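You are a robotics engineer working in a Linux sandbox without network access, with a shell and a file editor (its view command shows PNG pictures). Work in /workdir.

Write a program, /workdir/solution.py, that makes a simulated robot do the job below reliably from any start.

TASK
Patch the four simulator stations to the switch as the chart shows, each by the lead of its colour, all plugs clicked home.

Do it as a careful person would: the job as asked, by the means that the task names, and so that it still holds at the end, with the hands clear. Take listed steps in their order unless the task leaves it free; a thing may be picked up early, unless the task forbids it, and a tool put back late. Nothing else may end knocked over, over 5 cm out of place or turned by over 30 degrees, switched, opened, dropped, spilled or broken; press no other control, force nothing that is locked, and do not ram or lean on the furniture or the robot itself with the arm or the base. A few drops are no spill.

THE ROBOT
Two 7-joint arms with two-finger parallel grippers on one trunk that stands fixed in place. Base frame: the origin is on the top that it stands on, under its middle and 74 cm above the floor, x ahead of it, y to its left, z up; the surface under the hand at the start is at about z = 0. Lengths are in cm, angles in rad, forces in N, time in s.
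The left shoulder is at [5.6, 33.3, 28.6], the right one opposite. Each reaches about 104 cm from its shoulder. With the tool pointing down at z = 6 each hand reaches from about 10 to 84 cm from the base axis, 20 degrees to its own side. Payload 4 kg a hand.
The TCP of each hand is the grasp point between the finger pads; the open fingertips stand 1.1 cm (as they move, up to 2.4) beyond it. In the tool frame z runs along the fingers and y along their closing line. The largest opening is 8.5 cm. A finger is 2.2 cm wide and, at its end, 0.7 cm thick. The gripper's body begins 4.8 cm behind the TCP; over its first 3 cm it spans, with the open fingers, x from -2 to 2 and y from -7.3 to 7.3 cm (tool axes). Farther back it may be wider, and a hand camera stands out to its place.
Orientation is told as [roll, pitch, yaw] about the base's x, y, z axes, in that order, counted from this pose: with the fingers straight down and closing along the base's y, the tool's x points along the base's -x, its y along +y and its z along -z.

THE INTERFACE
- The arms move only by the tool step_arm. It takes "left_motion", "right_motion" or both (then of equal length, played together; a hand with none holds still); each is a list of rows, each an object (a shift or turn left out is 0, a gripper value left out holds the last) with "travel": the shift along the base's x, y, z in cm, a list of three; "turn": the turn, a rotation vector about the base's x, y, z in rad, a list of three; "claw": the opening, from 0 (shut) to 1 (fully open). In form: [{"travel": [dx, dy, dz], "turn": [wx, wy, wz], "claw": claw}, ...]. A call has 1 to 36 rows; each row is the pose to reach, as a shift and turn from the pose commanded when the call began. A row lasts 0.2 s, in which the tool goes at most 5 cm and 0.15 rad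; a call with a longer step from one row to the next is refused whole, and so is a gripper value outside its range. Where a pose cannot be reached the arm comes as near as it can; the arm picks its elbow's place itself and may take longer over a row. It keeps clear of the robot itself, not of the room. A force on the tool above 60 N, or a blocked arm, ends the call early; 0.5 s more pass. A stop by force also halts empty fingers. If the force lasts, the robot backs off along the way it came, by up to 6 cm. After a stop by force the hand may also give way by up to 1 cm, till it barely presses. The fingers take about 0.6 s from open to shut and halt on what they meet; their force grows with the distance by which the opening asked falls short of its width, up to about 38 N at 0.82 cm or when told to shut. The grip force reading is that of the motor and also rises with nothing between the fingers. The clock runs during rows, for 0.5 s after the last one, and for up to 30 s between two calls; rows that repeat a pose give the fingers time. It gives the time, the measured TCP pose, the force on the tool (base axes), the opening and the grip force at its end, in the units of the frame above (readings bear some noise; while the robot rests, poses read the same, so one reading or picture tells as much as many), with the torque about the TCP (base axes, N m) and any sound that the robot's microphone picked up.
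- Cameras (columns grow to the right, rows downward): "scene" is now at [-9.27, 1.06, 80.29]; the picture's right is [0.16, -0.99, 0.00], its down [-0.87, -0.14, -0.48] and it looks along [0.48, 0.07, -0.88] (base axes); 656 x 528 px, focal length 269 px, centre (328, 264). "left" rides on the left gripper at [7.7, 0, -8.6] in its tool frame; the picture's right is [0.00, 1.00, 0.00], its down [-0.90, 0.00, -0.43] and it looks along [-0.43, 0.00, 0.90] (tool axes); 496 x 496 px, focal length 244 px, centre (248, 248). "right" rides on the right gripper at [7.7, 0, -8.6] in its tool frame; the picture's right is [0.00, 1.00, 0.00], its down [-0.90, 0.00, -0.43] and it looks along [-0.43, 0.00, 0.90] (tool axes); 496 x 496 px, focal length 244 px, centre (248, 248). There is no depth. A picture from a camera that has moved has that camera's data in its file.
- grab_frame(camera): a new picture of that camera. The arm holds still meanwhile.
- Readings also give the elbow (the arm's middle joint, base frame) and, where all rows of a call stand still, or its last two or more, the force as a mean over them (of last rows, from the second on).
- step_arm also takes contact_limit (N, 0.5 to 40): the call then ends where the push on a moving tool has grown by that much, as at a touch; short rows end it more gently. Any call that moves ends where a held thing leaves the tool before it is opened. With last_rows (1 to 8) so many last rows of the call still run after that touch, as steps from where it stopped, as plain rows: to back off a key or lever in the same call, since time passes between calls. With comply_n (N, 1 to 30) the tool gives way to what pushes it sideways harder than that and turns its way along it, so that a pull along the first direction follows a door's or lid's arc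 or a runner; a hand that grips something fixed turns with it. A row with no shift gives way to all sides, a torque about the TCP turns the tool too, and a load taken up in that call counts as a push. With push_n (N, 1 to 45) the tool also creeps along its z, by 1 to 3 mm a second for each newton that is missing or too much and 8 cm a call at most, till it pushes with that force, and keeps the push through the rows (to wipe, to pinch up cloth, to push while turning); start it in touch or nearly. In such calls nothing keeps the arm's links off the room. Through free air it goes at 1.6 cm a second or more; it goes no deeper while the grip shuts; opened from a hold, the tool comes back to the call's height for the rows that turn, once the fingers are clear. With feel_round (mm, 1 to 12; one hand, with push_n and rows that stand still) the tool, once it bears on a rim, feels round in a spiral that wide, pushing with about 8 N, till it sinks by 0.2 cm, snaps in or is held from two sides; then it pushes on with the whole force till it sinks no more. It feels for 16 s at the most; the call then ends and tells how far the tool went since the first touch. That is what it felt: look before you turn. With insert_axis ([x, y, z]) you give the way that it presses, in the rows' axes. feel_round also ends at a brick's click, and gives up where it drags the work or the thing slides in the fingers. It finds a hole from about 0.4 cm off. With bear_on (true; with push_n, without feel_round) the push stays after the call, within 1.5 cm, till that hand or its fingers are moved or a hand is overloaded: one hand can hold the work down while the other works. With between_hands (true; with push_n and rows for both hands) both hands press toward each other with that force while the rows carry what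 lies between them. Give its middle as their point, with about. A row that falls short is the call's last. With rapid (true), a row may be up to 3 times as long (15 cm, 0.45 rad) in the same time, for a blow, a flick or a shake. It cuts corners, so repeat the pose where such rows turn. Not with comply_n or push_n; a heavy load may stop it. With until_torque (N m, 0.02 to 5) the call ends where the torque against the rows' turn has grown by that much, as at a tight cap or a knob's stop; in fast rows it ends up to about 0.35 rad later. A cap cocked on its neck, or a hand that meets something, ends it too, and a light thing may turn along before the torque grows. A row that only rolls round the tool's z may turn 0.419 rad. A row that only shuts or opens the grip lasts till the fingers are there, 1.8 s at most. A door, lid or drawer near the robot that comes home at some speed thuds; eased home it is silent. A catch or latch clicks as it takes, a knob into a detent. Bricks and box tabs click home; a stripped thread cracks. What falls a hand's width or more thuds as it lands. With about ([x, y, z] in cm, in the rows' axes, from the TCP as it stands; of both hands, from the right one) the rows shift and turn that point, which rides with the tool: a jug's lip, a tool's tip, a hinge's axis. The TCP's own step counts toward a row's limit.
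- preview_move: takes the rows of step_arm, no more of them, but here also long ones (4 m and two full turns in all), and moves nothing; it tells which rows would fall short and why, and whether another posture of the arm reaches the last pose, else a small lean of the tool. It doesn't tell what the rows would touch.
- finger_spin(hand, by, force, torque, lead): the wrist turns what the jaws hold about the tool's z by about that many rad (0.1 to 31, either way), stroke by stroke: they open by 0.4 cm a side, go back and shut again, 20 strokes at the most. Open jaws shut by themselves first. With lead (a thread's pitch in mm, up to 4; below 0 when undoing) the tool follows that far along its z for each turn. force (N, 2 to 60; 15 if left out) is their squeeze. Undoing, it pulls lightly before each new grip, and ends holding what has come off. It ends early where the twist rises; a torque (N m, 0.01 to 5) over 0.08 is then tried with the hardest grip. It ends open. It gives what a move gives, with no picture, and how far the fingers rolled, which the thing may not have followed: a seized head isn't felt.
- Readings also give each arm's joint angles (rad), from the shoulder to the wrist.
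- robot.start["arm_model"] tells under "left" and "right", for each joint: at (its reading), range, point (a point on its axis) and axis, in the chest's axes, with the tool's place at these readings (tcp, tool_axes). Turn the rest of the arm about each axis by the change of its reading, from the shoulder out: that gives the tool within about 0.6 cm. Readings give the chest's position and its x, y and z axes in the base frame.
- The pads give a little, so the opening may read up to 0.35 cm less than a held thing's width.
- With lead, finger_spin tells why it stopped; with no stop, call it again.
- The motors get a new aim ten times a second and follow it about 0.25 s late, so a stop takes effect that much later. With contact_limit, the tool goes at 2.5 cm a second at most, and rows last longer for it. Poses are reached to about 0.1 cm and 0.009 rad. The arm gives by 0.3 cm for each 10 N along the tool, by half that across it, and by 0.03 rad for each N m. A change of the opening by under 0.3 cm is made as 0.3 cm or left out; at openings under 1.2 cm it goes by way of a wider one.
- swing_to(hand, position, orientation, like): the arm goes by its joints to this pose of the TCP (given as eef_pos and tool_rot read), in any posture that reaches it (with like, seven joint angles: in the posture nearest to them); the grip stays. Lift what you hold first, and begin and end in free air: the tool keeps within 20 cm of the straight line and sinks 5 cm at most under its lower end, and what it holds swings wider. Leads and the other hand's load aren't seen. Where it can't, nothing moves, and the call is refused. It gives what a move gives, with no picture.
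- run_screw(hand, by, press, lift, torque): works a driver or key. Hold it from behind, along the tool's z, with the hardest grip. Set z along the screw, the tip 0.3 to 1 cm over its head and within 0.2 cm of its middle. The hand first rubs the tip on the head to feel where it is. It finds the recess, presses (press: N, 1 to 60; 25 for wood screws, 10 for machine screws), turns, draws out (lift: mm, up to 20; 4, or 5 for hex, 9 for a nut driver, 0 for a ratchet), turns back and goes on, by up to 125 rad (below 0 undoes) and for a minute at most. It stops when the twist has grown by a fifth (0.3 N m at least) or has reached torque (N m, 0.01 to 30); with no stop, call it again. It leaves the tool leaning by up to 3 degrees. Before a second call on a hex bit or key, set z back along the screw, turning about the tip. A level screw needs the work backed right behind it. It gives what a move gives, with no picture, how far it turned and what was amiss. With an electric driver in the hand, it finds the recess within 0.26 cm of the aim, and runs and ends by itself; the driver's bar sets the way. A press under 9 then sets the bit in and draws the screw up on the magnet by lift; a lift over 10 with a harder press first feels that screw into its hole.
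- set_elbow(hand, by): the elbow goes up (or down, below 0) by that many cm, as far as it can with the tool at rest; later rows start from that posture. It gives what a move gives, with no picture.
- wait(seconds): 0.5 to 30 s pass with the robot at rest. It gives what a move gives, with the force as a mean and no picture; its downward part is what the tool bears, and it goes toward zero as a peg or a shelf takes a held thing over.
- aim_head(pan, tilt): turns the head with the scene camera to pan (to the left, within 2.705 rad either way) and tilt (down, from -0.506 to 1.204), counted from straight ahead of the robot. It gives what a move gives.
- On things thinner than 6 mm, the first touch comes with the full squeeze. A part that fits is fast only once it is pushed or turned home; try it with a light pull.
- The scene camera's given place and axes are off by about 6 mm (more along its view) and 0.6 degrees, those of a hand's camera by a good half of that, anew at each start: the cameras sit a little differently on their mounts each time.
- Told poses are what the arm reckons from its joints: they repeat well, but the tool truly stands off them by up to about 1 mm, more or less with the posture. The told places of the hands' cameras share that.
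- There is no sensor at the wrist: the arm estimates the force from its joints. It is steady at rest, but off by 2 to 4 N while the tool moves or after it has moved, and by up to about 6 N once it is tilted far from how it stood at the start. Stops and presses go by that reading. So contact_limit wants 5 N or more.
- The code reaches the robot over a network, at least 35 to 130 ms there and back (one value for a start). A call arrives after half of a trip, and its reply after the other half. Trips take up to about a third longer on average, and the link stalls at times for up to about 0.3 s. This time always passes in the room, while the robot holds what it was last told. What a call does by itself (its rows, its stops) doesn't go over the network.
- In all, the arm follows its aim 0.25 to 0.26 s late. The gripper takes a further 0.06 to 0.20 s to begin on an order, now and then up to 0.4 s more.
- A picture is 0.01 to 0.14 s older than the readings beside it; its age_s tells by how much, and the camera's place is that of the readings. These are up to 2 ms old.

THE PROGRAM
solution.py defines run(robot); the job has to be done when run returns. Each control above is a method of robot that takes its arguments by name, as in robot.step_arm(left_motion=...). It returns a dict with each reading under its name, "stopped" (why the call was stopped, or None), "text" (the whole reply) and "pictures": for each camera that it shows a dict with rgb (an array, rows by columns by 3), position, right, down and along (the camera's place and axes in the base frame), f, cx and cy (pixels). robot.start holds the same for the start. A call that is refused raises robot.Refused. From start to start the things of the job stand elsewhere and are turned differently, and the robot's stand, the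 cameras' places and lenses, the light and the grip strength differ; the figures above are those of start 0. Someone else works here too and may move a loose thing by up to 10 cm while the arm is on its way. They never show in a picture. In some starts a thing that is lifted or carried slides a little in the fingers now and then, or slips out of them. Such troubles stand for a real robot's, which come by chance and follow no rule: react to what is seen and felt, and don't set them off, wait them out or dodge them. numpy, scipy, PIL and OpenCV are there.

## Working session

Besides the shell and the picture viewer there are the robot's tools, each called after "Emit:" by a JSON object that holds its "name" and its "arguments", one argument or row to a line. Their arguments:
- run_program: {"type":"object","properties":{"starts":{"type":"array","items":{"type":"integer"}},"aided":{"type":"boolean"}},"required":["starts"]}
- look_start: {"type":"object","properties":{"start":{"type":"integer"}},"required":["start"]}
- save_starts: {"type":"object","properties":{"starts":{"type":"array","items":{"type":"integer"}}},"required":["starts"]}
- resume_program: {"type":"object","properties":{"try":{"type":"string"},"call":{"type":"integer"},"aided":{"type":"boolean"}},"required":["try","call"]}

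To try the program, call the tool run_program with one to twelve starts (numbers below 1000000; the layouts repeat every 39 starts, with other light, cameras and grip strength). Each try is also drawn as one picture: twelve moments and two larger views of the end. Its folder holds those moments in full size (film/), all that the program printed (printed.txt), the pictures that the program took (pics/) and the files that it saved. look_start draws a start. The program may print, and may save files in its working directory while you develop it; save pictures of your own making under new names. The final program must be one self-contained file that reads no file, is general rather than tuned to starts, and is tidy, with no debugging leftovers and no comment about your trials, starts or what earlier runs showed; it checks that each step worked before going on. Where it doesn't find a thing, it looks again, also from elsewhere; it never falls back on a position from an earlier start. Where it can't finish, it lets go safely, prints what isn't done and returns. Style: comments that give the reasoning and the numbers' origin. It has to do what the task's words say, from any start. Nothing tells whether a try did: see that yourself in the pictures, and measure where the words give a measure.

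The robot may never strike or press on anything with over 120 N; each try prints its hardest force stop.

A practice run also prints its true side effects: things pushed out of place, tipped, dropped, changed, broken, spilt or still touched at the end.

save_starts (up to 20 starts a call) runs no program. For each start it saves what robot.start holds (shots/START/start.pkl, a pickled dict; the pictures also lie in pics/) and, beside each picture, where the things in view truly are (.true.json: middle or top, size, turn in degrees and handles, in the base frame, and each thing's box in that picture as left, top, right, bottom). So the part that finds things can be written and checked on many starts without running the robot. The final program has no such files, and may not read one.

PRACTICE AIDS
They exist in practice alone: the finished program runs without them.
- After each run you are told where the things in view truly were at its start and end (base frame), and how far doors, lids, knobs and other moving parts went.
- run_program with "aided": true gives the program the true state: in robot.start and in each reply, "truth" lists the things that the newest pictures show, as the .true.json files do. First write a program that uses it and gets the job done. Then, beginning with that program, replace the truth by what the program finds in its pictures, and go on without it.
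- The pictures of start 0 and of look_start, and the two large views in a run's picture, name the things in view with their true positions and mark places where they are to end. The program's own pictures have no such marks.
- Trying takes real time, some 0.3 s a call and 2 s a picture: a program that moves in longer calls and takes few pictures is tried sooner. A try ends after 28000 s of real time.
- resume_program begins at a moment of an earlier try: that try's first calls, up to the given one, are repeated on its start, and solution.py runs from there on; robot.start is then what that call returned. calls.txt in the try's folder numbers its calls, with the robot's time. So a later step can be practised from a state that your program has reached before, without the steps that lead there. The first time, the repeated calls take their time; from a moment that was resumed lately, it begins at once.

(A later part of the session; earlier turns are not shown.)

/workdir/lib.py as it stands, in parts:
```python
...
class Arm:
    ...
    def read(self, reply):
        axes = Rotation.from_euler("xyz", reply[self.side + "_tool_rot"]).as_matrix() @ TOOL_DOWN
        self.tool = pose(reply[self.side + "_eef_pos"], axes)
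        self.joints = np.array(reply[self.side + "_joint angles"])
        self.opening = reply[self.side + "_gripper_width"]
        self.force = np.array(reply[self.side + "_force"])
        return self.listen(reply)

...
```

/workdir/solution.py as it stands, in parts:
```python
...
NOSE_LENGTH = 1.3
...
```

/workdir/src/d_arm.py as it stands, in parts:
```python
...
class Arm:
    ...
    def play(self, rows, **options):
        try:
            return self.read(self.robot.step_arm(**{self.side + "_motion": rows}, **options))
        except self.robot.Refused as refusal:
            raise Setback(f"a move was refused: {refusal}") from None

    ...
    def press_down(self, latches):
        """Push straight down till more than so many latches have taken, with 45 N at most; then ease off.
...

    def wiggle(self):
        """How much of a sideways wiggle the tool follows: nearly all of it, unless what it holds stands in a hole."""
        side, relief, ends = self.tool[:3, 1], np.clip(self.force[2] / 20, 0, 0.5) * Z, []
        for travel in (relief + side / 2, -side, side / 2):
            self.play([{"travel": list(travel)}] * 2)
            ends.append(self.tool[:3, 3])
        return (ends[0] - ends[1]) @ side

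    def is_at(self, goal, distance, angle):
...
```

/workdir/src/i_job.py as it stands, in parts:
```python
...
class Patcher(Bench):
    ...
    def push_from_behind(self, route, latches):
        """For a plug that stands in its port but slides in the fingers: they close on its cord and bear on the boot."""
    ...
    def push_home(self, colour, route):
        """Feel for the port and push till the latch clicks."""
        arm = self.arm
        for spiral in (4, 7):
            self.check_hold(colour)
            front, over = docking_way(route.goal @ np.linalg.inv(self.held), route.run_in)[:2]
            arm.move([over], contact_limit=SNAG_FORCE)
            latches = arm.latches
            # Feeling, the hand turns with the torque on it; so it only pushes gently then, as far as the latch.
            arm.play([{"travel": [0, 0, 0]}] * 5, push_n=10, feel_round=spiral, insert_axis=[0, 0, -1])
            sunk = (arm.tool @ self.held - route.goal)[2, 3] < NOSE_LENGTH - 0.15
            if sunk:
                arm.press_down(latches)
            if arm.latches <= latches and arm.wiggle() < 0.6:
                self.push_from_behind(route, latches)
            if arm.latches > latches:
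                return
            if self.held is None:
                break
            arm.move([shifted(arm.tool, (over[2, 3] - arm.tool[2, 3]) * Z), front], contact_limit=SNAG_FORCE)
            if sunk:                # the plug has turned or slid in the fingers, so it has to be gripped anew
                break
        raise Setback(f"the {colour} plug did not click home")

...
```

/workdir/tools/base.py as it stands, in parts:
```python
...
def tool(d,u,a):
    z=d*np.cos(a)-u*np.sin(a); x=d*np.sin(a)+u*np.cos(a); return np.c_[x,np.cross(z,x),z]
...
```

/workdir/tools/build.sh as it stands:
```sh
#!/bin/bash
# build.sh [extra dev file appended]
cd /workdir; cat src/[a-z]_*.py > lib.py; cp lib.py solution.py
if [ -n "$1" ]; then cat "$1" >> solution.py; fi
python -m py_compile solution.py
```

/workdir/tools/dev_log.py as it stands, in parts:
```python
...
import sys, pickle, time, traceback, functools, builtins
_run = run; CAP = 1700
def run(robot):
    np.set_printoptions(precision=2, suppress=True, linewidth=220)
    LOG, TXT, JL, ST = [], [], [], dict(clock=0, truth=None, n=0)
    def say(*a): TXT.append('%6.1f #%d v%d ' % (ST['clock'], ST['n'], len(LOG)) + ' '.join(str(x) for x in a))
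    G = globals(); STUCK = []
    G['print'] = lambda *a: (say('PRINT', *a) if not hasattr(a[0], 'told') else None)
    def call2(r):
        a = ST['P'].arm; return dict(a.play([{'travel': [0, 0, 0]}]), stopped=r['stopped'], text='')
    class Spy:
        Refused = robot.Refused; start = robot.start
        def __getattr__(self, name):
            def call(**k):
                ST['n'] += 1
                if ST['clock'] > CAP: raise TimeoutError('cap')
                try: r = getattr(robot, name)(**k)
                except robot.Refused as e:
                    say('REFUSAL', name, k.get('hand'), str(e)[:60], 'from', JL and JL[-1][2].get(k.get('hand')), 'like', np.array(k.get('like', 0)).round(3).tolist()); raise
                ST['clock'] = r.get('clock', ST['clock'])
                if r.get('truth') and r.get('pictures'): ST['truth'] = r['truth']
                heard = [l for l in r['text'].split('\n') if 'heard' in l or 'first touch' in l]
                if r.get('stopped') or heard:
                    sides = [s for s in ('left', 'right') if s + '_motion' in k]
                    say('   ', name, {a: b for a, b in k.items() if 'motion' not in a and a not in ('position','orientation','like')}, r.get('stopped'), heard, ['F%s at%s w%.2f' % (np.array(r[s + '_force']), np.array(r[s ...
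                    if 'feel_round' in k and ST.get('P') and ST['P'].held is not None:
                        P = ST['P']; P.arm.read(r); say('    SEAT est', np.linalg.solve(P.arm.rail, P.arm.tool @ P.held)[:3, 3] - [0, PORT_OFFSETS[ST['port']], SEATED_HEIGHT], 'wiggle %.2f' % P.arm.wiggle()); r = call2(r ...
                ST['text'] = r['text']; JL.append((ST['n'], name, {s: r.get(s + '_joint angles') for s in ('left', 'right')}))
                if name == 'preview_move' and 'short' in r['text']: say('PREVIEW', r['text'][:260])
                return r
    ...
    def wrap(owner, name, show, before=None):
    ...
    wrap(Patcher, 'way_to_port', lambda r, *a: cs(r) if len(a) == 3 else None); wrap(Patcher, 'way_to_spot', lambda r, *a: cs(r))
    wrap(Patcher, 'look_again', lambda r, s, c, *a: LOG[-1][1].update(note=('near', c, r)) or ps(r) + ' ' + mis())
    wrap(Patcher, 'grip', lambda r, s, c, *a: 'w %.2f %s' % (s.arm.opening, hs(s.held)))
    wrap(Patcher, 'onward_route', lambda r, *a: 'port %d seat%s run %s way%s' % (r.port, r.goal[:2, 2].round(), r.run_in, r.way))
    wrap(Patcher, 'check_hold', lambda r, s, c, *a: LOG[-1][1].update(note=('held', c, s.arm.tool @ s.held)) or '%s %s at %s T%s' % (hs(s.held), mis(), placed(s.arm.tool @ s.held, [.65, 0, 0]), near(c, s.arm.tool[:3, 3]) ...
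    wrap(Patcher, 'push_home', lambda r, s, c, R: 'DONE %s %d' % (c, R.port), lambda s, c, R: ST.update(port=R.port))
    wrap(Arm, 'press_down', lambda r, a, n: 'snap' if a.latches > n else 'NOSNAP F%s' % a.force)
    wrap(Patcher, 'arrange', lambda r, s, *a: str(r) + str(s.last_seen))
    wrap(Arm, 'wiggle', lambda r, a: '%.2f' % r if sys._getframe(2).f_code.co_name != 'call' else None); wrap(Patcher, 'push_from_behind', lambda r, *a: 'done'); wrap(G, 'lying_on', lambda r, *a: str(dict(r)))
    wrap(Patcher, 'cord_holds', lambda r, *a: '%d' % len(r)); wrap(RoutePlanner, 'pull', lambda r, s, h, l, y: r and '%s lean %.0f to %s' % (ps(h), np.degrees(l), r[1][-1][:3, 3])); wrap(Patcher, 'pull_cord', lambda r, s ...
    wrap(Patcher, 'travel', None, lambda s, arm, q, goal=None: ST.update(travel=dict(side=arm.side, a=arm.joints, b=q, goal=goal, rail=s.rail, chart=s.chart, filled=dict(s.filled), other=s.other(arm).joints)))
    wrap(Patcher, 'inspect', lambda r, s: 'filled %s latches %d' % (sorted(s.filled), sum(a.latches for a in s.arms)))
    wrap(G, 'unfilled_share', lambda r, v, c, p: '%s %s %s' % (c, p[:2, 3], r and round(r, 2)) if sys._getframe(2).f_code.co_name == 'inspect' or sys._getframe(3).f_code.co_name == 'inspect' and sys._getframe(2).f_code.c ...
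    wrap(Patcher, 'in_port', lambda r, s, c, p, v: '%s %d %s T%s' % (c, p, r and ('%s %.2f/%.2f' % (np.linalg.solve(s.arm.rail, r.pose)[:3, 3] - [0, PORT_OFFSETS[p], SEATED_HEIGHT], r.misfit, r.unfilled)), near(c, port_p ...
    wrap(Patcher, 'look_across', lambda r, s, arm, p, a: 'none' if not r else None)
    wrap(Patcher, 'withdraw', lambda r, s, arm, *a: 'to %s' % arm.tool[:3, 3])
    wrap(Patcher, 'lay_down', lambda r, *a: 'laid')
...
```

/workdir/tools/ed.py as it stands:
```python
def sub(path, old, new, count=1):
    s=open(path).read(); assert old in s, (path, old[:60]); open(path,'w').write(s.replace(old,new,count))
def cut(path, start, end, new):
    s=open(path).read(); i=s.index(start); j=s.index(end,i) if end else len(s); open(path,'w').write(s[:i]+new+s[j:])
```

```bash
cd /workdir; cut -c1-330 runs/031_start8/log.txt
```

```text
 425.3 #7 v2 in_port red 2 [-0.03 -0.08  0.23] 0.19/0.07 T[(array([41.6, 22.8,  7. ]), -90, 3, 8.9)] (0.1s)
 429.3 #9 v3 look_for red right ['[41.55 22.76  7.71] nose[ 0.05  0.07 -1.  ] roll-119'] T[(array([41.6, 22.8,  7. ]), -90, 3, 8.9)] (1.2s)
 429.3 #9 v3 way_to_port right plug[42. 23.] port 2 lean 38 roll -0.08 cost 3.4 [-1. -0.] way[0.09 0.  ] (0.2s)
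 438.3 #13 v4 SETBACK in look_again : the red plug is not where it was  mis 0.49/0.28
 446.9 #16 v4 withdraw to [29.35 22.73 17.99] (0.0s)
 454.3 #21 v6 in_port red 2 [0.02 0.09 0.46] 0.31/0.08 T[(array([41.8, 22.9,  7. ]), -90, 4, 8.9)] (0.1s)
 459.5 #23 v7 look_for red right ['[41.69 22.91  7.76] nose[ 0.02 -0.1  -1.  ] roll100'] T[(array([41.8, 22.9,  7. ]), -90, 4, 8.9)] (3.1s)
 459.5 #23 v7 way_to_port right plug[42. 23.] port 2 lean 30 roll 0.10 cost 9.0 [-1. -0.] way[-0.04  0.  ] (0.6s)
 471.6 #28 v8 look_again [41.71 22.89  7.64] nose[ 0.05 -0.02 -1.  ] roll155 mis 0.26/0.04 (0.2s)
 473.5 #30 v9 look_again [41.71 22.88  7.62] nose[ 0.04 -0.01 -1.  ] roll162 mis 0.26/0.06 (0.2s)
 476.5 #32 v9 grip w 1.39 tip[ 0.36 -0.    0.58] lean30.2 (0.6s)
 476.5 #33 v9 onward_route port 2 seat[-1. -0.] run 4.0 way[-0.02  0.  ] (0.0s)
 478.9 #34 v9     step_arm {'contact_limit': 15} None ['heard: pop'] ['F[-1.  -0.6 -1.5] at[39.9  22.78 13.35] w1.39']
 478.9 #35 v10 check_hold tip[ 0.32 -0.06  0.58] lean30.1 mis 0.20/0.03 at [41.78 22.76 11.02] T[(array([41.7, 22.8, 11.1]), -89, 1, 12.9)] (0.1s)
 481.9 #37 v11 check_hold tip[ 0.37 -0.1   0.57] lean30.1 mis 0.18/0.02 at [37.54 22.79  8.38] T[(array([37.5, 22.8,  8.4]), -91, 2, 10.3)] (0.1s)
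 488.6 #39 v11     step_arm {'push_n': 10, 'feel_round': 4, 'insert_axis': [0, 0, -1]} stopped in row 5 (right hand): it sank and bears again, or is held from two sides; the commanded pose is now the measured one ['the right tool went since the first touch: [0.03, -0.04, -0.69]'] ['F[-0.3 -0.3  0.6] at[39.93 22.85  9.6 ] w1.39']
 491.6 #42 v11     SEAT est [ 0.11 -0.04  0.49] wiggle 0.14
 499.6 #50 v11     step_arm {} None ['heard: snap'] ['F[-4.4 -7.1 14.7] at[39.91 22.88  9.01] w1.39']
 500.6 #51 v11 press_down snap (0.0s)
 500.6 #51 v11 push_home DONE red 2 (0.2s)
 510.6 #55 v11 withdraw to [29.65 22.83 18.03] (0.0s)
 510.6 #55 v11 END filled [2, 5] setbacks 1
```

```bash
cd /workdir; tools/build.sh tools/dev_log.py; sed -i 's/CAP = 1700/CAP = 380/' solution.py; python -m py_compile solution.py
```

```text
(no output)
```

Emit:
{"name": "run_program", "arguments": {
  "starts": [33],
  "aided": true
}}

```text
start 33: the program ran to its end; ended at 382 s after 178 calls; force stops 0; side effects: net lead red a is still touched; picture: runs/032_start33/film.png
truly, at the start (base frame, cm): red patch lead middle [26.9, 29.6, 0.3]; red network plug middle [25.4, 16.0, 0.7], turned -177.0 degrees; red network plug middle [29.6, 16.2, 0.7], turned -177.0 degrees; yellow patch lead middle [26.3, -15.0, 0.4]; yellow network plug middle [25.8, -1.4, 0.7], turned -8.0 degrees; yellow network plug middle [29.9, -1.7, 0.7], turned -6.0 degrees; green patch lead middle [19.8, 33.1, 0.3]; green network plug middle [17.0, 19.7, 0.7], turned 177.0 degrees; green network plug middle [21.2, 19.5, 0.7], turned 177.0 degrees; purple patch lead middle [23.9, -13.0, 0.4]; purple network plug middle [18.2, -0.8, 0.7], turned 8.0 degrees; purple network plug middle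 [22.1, 0.7, 0.7], turned 17.0 degrees; patch chart middle [55.7, 7.4, 13.3], turned -92.0 degrees
truly, at the end (base frame, cm): red patch lead middle [36.5, 25.0, 6.8]; red network plug middle [25.2, 18.0, 8.8], turned 45.0 degrees; red network plug middle [36.7, 17.8, 6.8], turned 90.0 degrees; yellow patch lead middle [26.3, -15.0, 0.4]; yellow network plug middle [25.8, -1.4, 0.7], turned -8.0 degrees; yellow network plug middle [29.9, -1.7, 0.7], turned -6.0 degrees; green patch lead middle [19.8, 33.1, 0.3]; green network plug middle [17.0, 19.7, 0.7], turned 177.0 degrees; green network plug middle [21.2, 19.5, 0.7], turned 177.0 degrees; purple patch lead middle [23.9, -13.0, 0.4]; purple network plug middle [18.2, -0.8, 0.7], turned 8.0 degrees; purple network plug middle [22.1, 0.7, 0.7], turned 17.0 degrees; small spray bottle middle [31.6, -57.0, 5.0], turned -90.0 degrees; lens brush middle [24.9, -57.0, 4.8], turned -90.0 degrees; swab tube middle [38.3, -57.0, 4.0], turned -90.0 degrees; teal caddy middle [28.4, -72.5, 1.4], turned -90.0 degrees
 382.4 #179 v41 END filled [2] setbacks 2
```

```bash
cd /workdir; cut -c1-300 runs/032_start33/log.txt
```

```text
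  29.0 #12 v3 survey left [36.71 11.22] (1.1s)
  44.9 #22 v8 study_chart {'green': (4, 7), 'red': (2, 5), 'yellow': (0, 6), 'purple': (1, 8)} (4.9s)
  68.6 #33 v11 survey right [36.63 11.25] (1.0s)
  80.7 #41 v15 lying_on {('yellow', 'purple'): 10, ('purple', 'yellow'): 3} (0.7s)
  80.7 #41 v15 arrange {'red': (2, 5), 'yellow': (0, 6), 'green': (4, 7), 'purple': (1, 8)}{'green': array([19.63, 27.52,  0.18]), 'red': array([27.44, 22.85,  0.18]), 'yellow': array([27.03, -8.28,  0.18]), 'purple': array([22.41, -6.27,  0.18])} (1.4s)
  92.1 #47 v18 look_for red right ['[29.51 17.09  0.64] nose[ 0.06 -1.   -0.  ] roll0', '[25.3  16.89  0.63] nose[ 0.05 -1.    0.  ] roll0'] T[(array([25.4, 16. ,  0.7]), -177, 90, 1.3), (array([29.6, 16.2,  0.7]), -177, 90, 1.3)] (2.1s)
  92.1 #47 v18 way_to_port right plug[30. 17.] port 2 lean -62 roll 0.00 cost 5.9 [-1.  0.] way[-1.64  0.7 ] (0.9s)
  99.9 #51 v19 look_again [29.59 17.08  0.58] nose[ 0.04 -1.    0.01] roll-0 mis 0.14/0.09 (0.6s)
 103.9 #53 v20 look_again [29.62 17.09  0.56] nose[ 0.04 -1.    0.01] roll-0 mis 0.17/0.10 (0.7s)
 106.4 #54 v20     step_arm {'contact_limit': 10} stopped in row 3 (right hand): the force on the tool changed by as much as was asked; the commanded pose now lies on the row's line, as far along as the tool got [] ['F[0.7 2.  0.4] at[29.51 18.26  3.16] w2.39']
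 106.4 #54 v20 SETBACK in grip : the fingers met something over the red plug  mis 0.17/0.10
 114.6 #57 v20 withdraw to [23.54 18.22 16.71] (0.0s)
 124.8 #63 v23 look_for red right ['[25.4  16.95  0.62] nose[ 0.05 -1.    0.  ] roll-0', '[29.61 17.14  0.62] nose[ 0.06 -1.    0.  ] roll0'] T[(array([25.4, 16. ,  0.7]), -177, 90, 1.3), (array([29.6, 16.2,  0.7]), -177, 90, 1.3)] (2.3s)
 124.8 #63 v23 way_to_port right plug[30. 17.] port 2 lean 70 roll 0.00 cost 11.5 [-1.  0.] way[-1.63  0.  ] (1.0s)
 138.2 #69 v24 look_again [29.54 17.07  0.66] nose[ 0.05 -1.   -0.  ] roll0 mis 0.16/0.09 (0.5s)
 142.0 #71 v25 look_again [29.48 17.02  0.69] nose[ 0.04 -1.   -0.  ] roll1 mis 0.25/0.14 (0.6s)
 145.2 #73 v25 grip w 1.40 tip[-0.01 -0.    0.03] lean69.9 (1.3s)
 145.2 #74 v25 onward_route port 2 seat[-1.  0.] run 4.0 way[-1.61  0.  ] (0.1s)
 149.4 #76 v26 check_hold tip[-0.14  0.13  0.04] lean69.9 mis 0.08/0.06 at [29.39 16.25  9.15] T[(array([29.5, 16.3,  9.1]), -177, 91, 9.8)] (0.1s)
 155.1 #78 v27 check_hold tip[-0.13  0.17  0.04] lean69.8 mis 0.07/0.03 at [32.58 18.14  8.42] T[(array([32.6, 17.9,  8.4]), 90, 1, 10.3)] (0.1s)
 166.2 #80 v27     step_arm {'push_n': 10, 'feel_round': 4, 'insert_axis': [0, 0, -1]} stopped in row 5 (right hand): it sank and bears again, or is held from two sides; the commanded pose is now the measured one ['the right tool went since the first touch: [-0.1, -0.02, -0.58]'] ['F[1.4 2.2 0.2] at
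 169.2 #83 v27     SEAT est [-0.04 -0.1   0.41] wiggle 0.15
 177.2 #91 v27     step_arm {} None ['heard: snap'] ['F[-1.9 -2.6 18.5] at[34.28 17.85  8.2 ] w1.40']
 178.3 #92 v27 press_down snap (0.0s)
 178.3 #92 v27 push_home DONE red 2 (0.2s)
 189.0 #96 v27 withdraw to [24.08 17.81 18.02] (0.0s)
 202.7 #104 v30 look_for red right ['[24.62 17.18  0.68] nose[-0.62 -0.78 -0.  ] roll90'] T[(array([24.2, 16.4,  0.7]), 117, 90, 1.4)] (1.9s)
 202.7 #104 v30 way_to_port left plug[25. 17.] port 5 lean 38 roll 0.00 cost 5.8 [-0. -1.] way[0.67 0.  ] (0.8s)
 235.6 #113 v32 look_across none (0.0s)
 235.6 #113 v32 look_for red left ['[24.66 17.15  0.85] nose[-0.59 -0.79 -0.16] roll90'] T[(array([24.2, 16.4,  0.7]), 117, 90, 1.4)] (1.3s)
 235.6 #113 v32 way_to_port left plug[25. 17.] port 5 lean 38 roll 0.00 cost 5.7 [-0. -1.] way[0.64 0.  ] (2.4s)
 258.4 #118 v33 look_again [24.6  17.1   0.73] nose[-0.63 -0.78 -0.  ] roll90 mis 0.13/0.08 (0.6s)
 262.3 #120 v34 look_again [24.58 17.1   0.93] nose[-0.62 -0.78 -0.06] roll92 mis 0.16/0.10 (0.7s)
 265.8 #122 v34 grip w 1.33 tip[ 0.12 -0.    0.53] lean38.1 (1.5s)
 265.8 #123 v34 onward_route port 5 seat[-0. -1.] run 4.0 way[0.67 0.  ] (0.0s)
 269.8 #125 v35 check_hold tip[0.03 0.2  0.54] lean38.1 mis 0.10/0.09 at [24.01 16.64  9.1 ] T[(array([24.1, 16.5,  8.9]), 134, 90, 9.6)] (0.1s)
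 278.0 #127 v36 check_hold tip[0.16 0.18 0.55] lean38.1 mis 0.11/0.09 at [32.61  4.06  8.49] T[(array([32.8,  4.2,  8.3]), 92, 4, 10.2)] (0.1s)
 297.6 #129 v36     step_arm {'push_n': 10, 'feel_round': 4, 'insert_axis': [0, 0, -1]} None ['the left tool went since the first touch: [0.15, 0.54, -0.36]'] ['F[-5.5  0.5  8.2] at[36.98  2.46 10.27] w1.33']
 300.7 #132 v36     SEAT est [0.13 0.48 1.11] wiggle 1.04
 318.8 #150 v36 press_down NOSNAP F[-0.5 -1.   1.2] (0.1s)
 321.8 #153 v36 wiggle 1.00 (0.0s)
 324.8 #154 v36 SETBACK in push_home : the red plug did not click home  mis 0.11/0.09
 350.4 #160 v36 withdraw to [19.71 18.47 16.56] (0.0s)
 361.4 #168 v39 look_for red left ['[25.78 18.47  1.59] nose[-0.59 -0.65 -0.48] roll93'] T[(array([25.3, 17.9,  1.3]), 48, 62, 2.8)] (1.1s)
 361.4 #168 v39 way_to_port left plug[26. 18.] port 5 lean 30 roll 0.05 cost 9.2 [-0. -1.] way[0.77 0.  ] (1.7s)
 372.4 #172 v40 look_again [25.72 18.49  1.65] nose[-0.58 -0.66 -0.48] roll94 mis 0.12/0.07 (0.2s)
 375.6 #174 v41 look_again [25.68 18.47  1.65] nose[-0.58 -0.66 -0.48] roll95 mis 0.16/0.09 (0.2s)
 378.6 #176 v41 grip w 1.33 tip[ 0.23 -0.    0.63] lean30.2 (0.5s)
 378.6 #177 v41 onward_route port 5 seat[-0. -1.] run 4.0 way[0.76 0.  ] (0.0s)
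 382.4 #179 v41 CAP
 382.4 #179 v41 END filled [2] setbacks 2
```

```bash
cd /workdir; cat tools/fs.py; for r in 022 024; do python tools/fs.py $r 0 | cut -c1-150 | awk '{print}' > /tmp/fs_$r.txt; done; wc -l /tmp/fs_02*.txt; head -5 /tmp/fs_024.txt
```

```text
import re,glob,sys,numpy as np
rows=[]
for f in sorted(glob.glob(f'/workdir/runs/{sys.argv[1]}_start*/log.txt')):
    L=open(f).read().split('\n')
    for i,l in enumerate(L):
        if 'feel_round' in l:
            F=re.search(r"F\[([^\]]*)\]",l).group(1).split(); went=re.search(r"touch: \[([^\]]*)\]",l)
            est=re.search(r"est \[([^\]]*)\]",L[i+1]); 
            nxt=[m for m in L[i+2:i+6]]
            t0=float(l.split()[0]); pd=[m for m in nxt if 'press_down' in m]
            res='-' if not pd else ('NOSNAP' if 'NOSNAP' in pd[0] else 'snap')
            n=(int(pd[0].split()[1][1:])-int(l.split()[1][1:])-1) if pd else -1
            prev=[m for m in L[:i] if 'onward_route port' in m][-1]; g=[m for m in L[:i] if ' grip w' in m][-1]
            rows.append((f.split('/')[-2][9:],'sank' if 'sank' in l else ('snap' if 'snap' in l else 'none'),np.array(F,float).round().astype(int).tolist(),went and went.group(1),est and ' '.join(est.group(1).split()),res,n,re.search(r'port (\d)',prev).group(1),re.search(r'lean(-?\d+)',g).group(1)))
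from collections import Counter
print(Counter((r[1],r[5]) for r in rows))
print('steps',sorted(Counter(r[6] for r in rows if r[5]=='snap').items()))
for r in rows:
    if r[5]!='snap' or r[6]>=int(sys.argv[2]): print(*r)
   2 /tmp/fs_022.txt
  99 /tmp/fs_024.txt
 101 total
Counter({('sank', 'snap'): 75, ('none', 'snap'): 9, ('sank', '-'): 6, ('sank', 'NOSNAP'): 4, ('none', 'NOSNAP'): 2, ('none', '-'): 1})
steps [(3, 5), (4, 19), (5, 21), (6, 22), (7, 7), (8, 4), (9, 1), (10, 3), (11, 1), (12, 1)]
0 sank [0, 1, 0] -0.14, 0.04, -0.51 -0.08 0.04 0.49 snap 5 2 70
0 none [4, -1, 6] -0.11, -0.03, -0.53 0. 0.11 0.35 snap 4 5 37
0 sank [0, 0, 0] -0.12, -0.04, -0.68 -0.06 -0.04 0.84 snap 6 4 54
```

```bash
cd /workdir; python - <<'E'
import re
for l in open('/tmp/fs_024.txt').read().split('\n')[2:]:
    m=re.search(r'(\S+) (snap|NOSNAP|-) (-?\d+) (\d) (-?\d+)$',l)
    if m and (float(m.group(1))>0.72 or m.group(2)!='snap'): print(l)
E
```

```text
0 sank [0, 0, 0] -0.12, -0.04, -0.68 -0.06 -0.04 0.84 snap 6 4 54
0 sank [0, -1, 2] 0.14, 0.07, -0.8 0.05 0.08 0.91 - -1 1 53
0 sank [1, -1, 0] -0.11, 0.13, -0.57 -0.08 0.12 0.85 snap 4 1 53
0 sank [2, 0, 2] -0.1, 0.3, -0.72 -0.08 0.22 1.09 - -1 0 53
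0 sank [1, -1, 2] 0.0, 0.14, -0.75 0. 0.15 0.96 - -1 0 53
1 sank [0, 1, 0] -0.31, -0.06, -0.19 -0.09 -0.17 1.3 - -1 0 54
1 none [2, 3, 7] -0.04, 0.33, -0.4 0.13 0.33 1.19 - -1 0 54
10 sank [0, 2, 2] -0.03, -0.32, -0.84 -0.06 -0.26 0.88 snap 6 5 62
10 sank [1, 2, 0] 0.3, 0.25, -0.82 0.41 0.25 0.74 snap 5 8 61
17 sank [0, 2, 0] -0.11, 0.17, -0.48 -0.09 0.16 1. - -1 5 54
17 sank [1, 0, 0] 0.08, 0.31, -0.69 -0.03 0.35 1.03 - -1 5 54
2 none [9, -8, 10] -0.26, 0.05, -0.84 -0.07 0.05 0.18 NOSNAP 12 4 54
2 none [-8, -8, 11] -0.35, 0.2, -0.51 -0.37 0.16 0.7 NOSNAP 13 4 61
2 sank [-2, -2, 3] -0.44, -0.1, -0.35 -0.38 -0.12 0.86 NOSNAP 13 4 53
4 sank [0, -1, 3] -0.11, -0.03, -0.77 -0.06 -0.06 0.83 snap 7 2 62
6 sank [1, 2, 4] -0.2, -0.2, -0.8 -0.17 -0.21 0.82 snap 6 2 62
7 sank [2, 0, 2] -0.38, 0.48, -0.45 -0.36 0.43 0.95 NOSNAP 17 5 37
7 sank [5, -1, 1] -0.44, 0.3, -0.58 -0.34 0.28 0.84 NOSNAP 13 5 37
9 sank [-3, 0, 1] 0.0, 0.18, -0.5 0.11 0.14 0.39 NOSNAP 17 1 29
```

```bash
cd /workdir; PYTHONPATH=tools python - <<'E'
from ed import *
sub('src/i_job.py','''            sunk = (arm.tool @ self.held - route.goal)[2, 3] < NOSE_LENGTH - 0.15
            if sunk:
                arm.press_down(latches)
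            if arm.latches <= latches and arm.wiggle() < 0.6:
                self.push_from_behind(route, latches)
''','''            # A plug that has tipped over on the rim also sinks a little; a wiggle tells the two apart.
            sunk = (arm.tool @ self.held - route.goal)[2, 3] < NOSE_LENGTH / 2 or arm.is_held_sideways()
            if sunk:
                arm.press_down(latches)
                if arm.latches <= latches and arm.is_held_sideways():
                    self.push_from_behind(route, latches)
''')
sub('src/d_arm.py','''    def wiggle(self):
        """How much of a sideways wiggle the tool follows: nearly all of it, unless what it holds stands in a hole."""
        side, relief, ends = self.tool[:3, 1], np.clip(self.force[2] / 20, 0, 0.5) * Z, []
        for travel in (relief + side / 2, -side, side / 2):
            self.play([{"travel": list(travel)}] * 2)
            ends.append(self.tool[:3, 3])
        return (ends[0] - ends[1]) @ side
''','''    def is_held_sideways(self):
        """The tool follows nearly all of a small sideways wiggle, unless what it holds stands in a hole."""
        stroke, relief, ends = 0.8 * self.tool[:3, 1], np.clip(self.force[2] / 20, 0, 0.5) * Z, []
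        for travel in (relief + stroke / 2, -stroke, stroke / 2):
            self.play([{"travel": list(travel)}] * 2)
            ends.append(self.tool[:3, 3])
        return (ends[0] - ends[1]) @ stroke < 0.55 * stroke @ stroke
''')
sub('tools/dev_log.py',''', 'wiggle %.2f' % P.arm.wiggle()); r = call2(r)''',''')''')
sub('tools/dev_log.py','''wrap(Arm, 'wiggle', lambda r, a: '%.2f' % r if sys._getframe(2).f_code.co_name != 'call' else None);''','''wrap(Arm, 'is_held_sideways', lambda r, a: '%s %.2f' % (r, np.linalg.norm(POS[-2][a.side] - POS[-3][a.side])));''')
sub('tools/dev_log.py','''G = globals(); STUCK = []''','''G = globals(); STUCK = []; POS = []''')
sub('tools/dev_log.py','''ST['text'] = r['text'];''','''ST['text'] = r['text']; POS.append({s: np.array(r.get(s + '_eef_pos', 0)) for s in ('left', 'right')});''')
E
python -c "
import numpy as np
s=np.array([0,.8,0]); print(0.55 * s @ s, (s*.3)@s < 0.55*s@s)"
tools/build.sh tools/dev_log.py; sed -i 's/CAP = 1700/CAP = 2300/' solution.py tools/dev_log.py; cp -r src old/src_033; cat tools/att.py
```

```text
0.3520000000000001 True
# att.py RUN [max lines]: one line per attempt
import sys,re,numpy as np
def nums(s): return [float(x) for x in re.findall(r'-?\d+\.?\d*',s)]
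SHORT={'not where':'MOVED','met something':'MET','reach a port':'CLASS','squarely':'ASKEW','follow the route':'PREVIEW','did not click':'NOCLICK','no free way':'NOWAY','refused':'REFUSED','missed':'MISSED','neither':'NEITHER','no loose':'NOTFOUND','slipped':'SLIP','fell short':'short','as was asked':'touch','passed':'FORCE','blocked':'BLOCKED','left the tool':'LEFT'}
def lines(run):
    out=[];cur=None;plugs=[];T=[]
    for l in open(f'/workdir/runs/{run}/log.txt'):
        m=re.match(r' *(\d+)\.\d #(\d+) v(\d+) +(.*)',l)
        if not m: continue
        t,n,v,b=m.groups()
        if b.startswith('way_to_spot') and 'none' not in b[:20] and out and ' h' in out[-1]: out[-1]+=' |'
        if b.startswith('REFUSAL') and out: out[-1]+=' ref'
        if b.startswith('press_down NOSNAP'): out[-1]+=' NOSNAP'
        if b.startswith('inspect'): out.append(f'{t:>4} v{v} '+b[:60])
        if b.startswith('step_arm') and "'contact_limit': 11" in b and 'stopped' in b and out: out[-1]+=' tug'
        if b.startswith('survey'): row=nums(b)[:2]
        if b.startswith('look_for'):
            c=b.split()[1]; plugs=[nums(x) for x in re.findall(r"'([^']*)'",b)]; T=[nums(x) for x in re.findall(r'\(array\(\[[^)]*\)[^)]*\)',b)]
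            out.append(f'{t:>4} v{v} {c[:3]}'); first=True
        elif b.startswith('way_to') and 'none' not in b[:20]:
            m=re.search(r'(left|right) plug\[([^]]*)\] port (\w+) lean (\S+) roll (\S+) cost (\S+) (.*)way',b); xy=nums(m[2]); p=min(plugs,key=lambda p:np.hypot(p[0]-xy[0],p[1]-xy[1]))
            tr=min(T,key=lambda t:np.hypot(t[0]-p[0],t[1]-p[1])) if T else None
            tt='T?' if tr is None or np.hypot(tr[0]-p[0],tr[1]-p[1])>1.5 else f'T{90-tr[4]:.0f}'
            g=nums(m[7]); goal=f'p{m[3]}'+{(-1,0):'F',(1,0):'B',(0,1):'L',(0,-1):'R'}[int(g[0]),int(g[1])] if m[3]!='None' else f'spot({g[0]-row[0]:.0f},{g[1]:.0f})'
            out[-1]+=f' ({p[0]-row[0]:.0f},{p[1]:.0f}{",z%.1f"%p[2] if p[2]>1.1 else ""}) h{np.degrees(np.arctan2(p[4],p[3])):.0f} p{np.degrees(np.arcsin(np.clip(p[5],-1,1))):.0f} r{p[6]:.0f} {tt} {m[1][0]}{m[4]}{"/"+m[5] if abs(float(m[5]))>.1 else ""} {goal}'
        elif not out: continue
        elif b.startswith('grip w'): out[-1]+=' w'+b.split()[2]
        elif b.startswith('onward_route'):
            g=nums(b); s=f'p{int(g[0])}'+{(-1,0):'F',(1,0):'B',(0,1):'L',(0,-1):'R'}[int(g[1]),int(g[2])]
            if s not in out[-1]: out[-1]+=' >'+s
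        elif 'SEAT est' in b and (abs(nums(b)[2]-.55)>.3 or np.hypot(*nums(b)[:2])>.35): out[-1]+=' est(%.1f,%.1f,%.1f)'%tuple(nums(b))
        elif 'DONE' in b: out[-1]+=' OK'
        elif 'lay_down laid' in b: out[-1]+=' laid'
        elif b.startswith('SETBACK'):
            w=b.split()[2]; k=next((v for a,v in SHORT.items() if a in b),b[:40]); k=k if k.isupper() else f'{w}-{k}'
            if w in('look_for','look_across'): k='look-'+k
            if k=='MOVED': k+=' '+b.split()[-1]
            out[-1]+=' '+k
        elif 'come out' in b: out.append('     OUT '+b.split()[2])
        if re.search(r'heard: [^\']*pop',b) and 'press_boot' not in b: out[-1]+=f' POP#{n}'
        last=b
    return [re.sub(r'( look-\w+)\1+',r'\1+',o) for o in out if len(o)>14 or 'OUT' in o],row
if __name__=='__main__':
    import glob,os
    for r in [os.path.basename(d) for a in sys.argv[1].split(',') for d in sorted(glob.glob(f'/workdir/runs/{a}'+('_*' if '_' not in a else '')))]:
        o,row=lines(r); print('==',r,row); print('\n'.join(o[int(sys.argv[3]) if len(sys.argv)>3 else 0:int(sys.argv[2]) if len(sys.argv)>2 else 999]))
```

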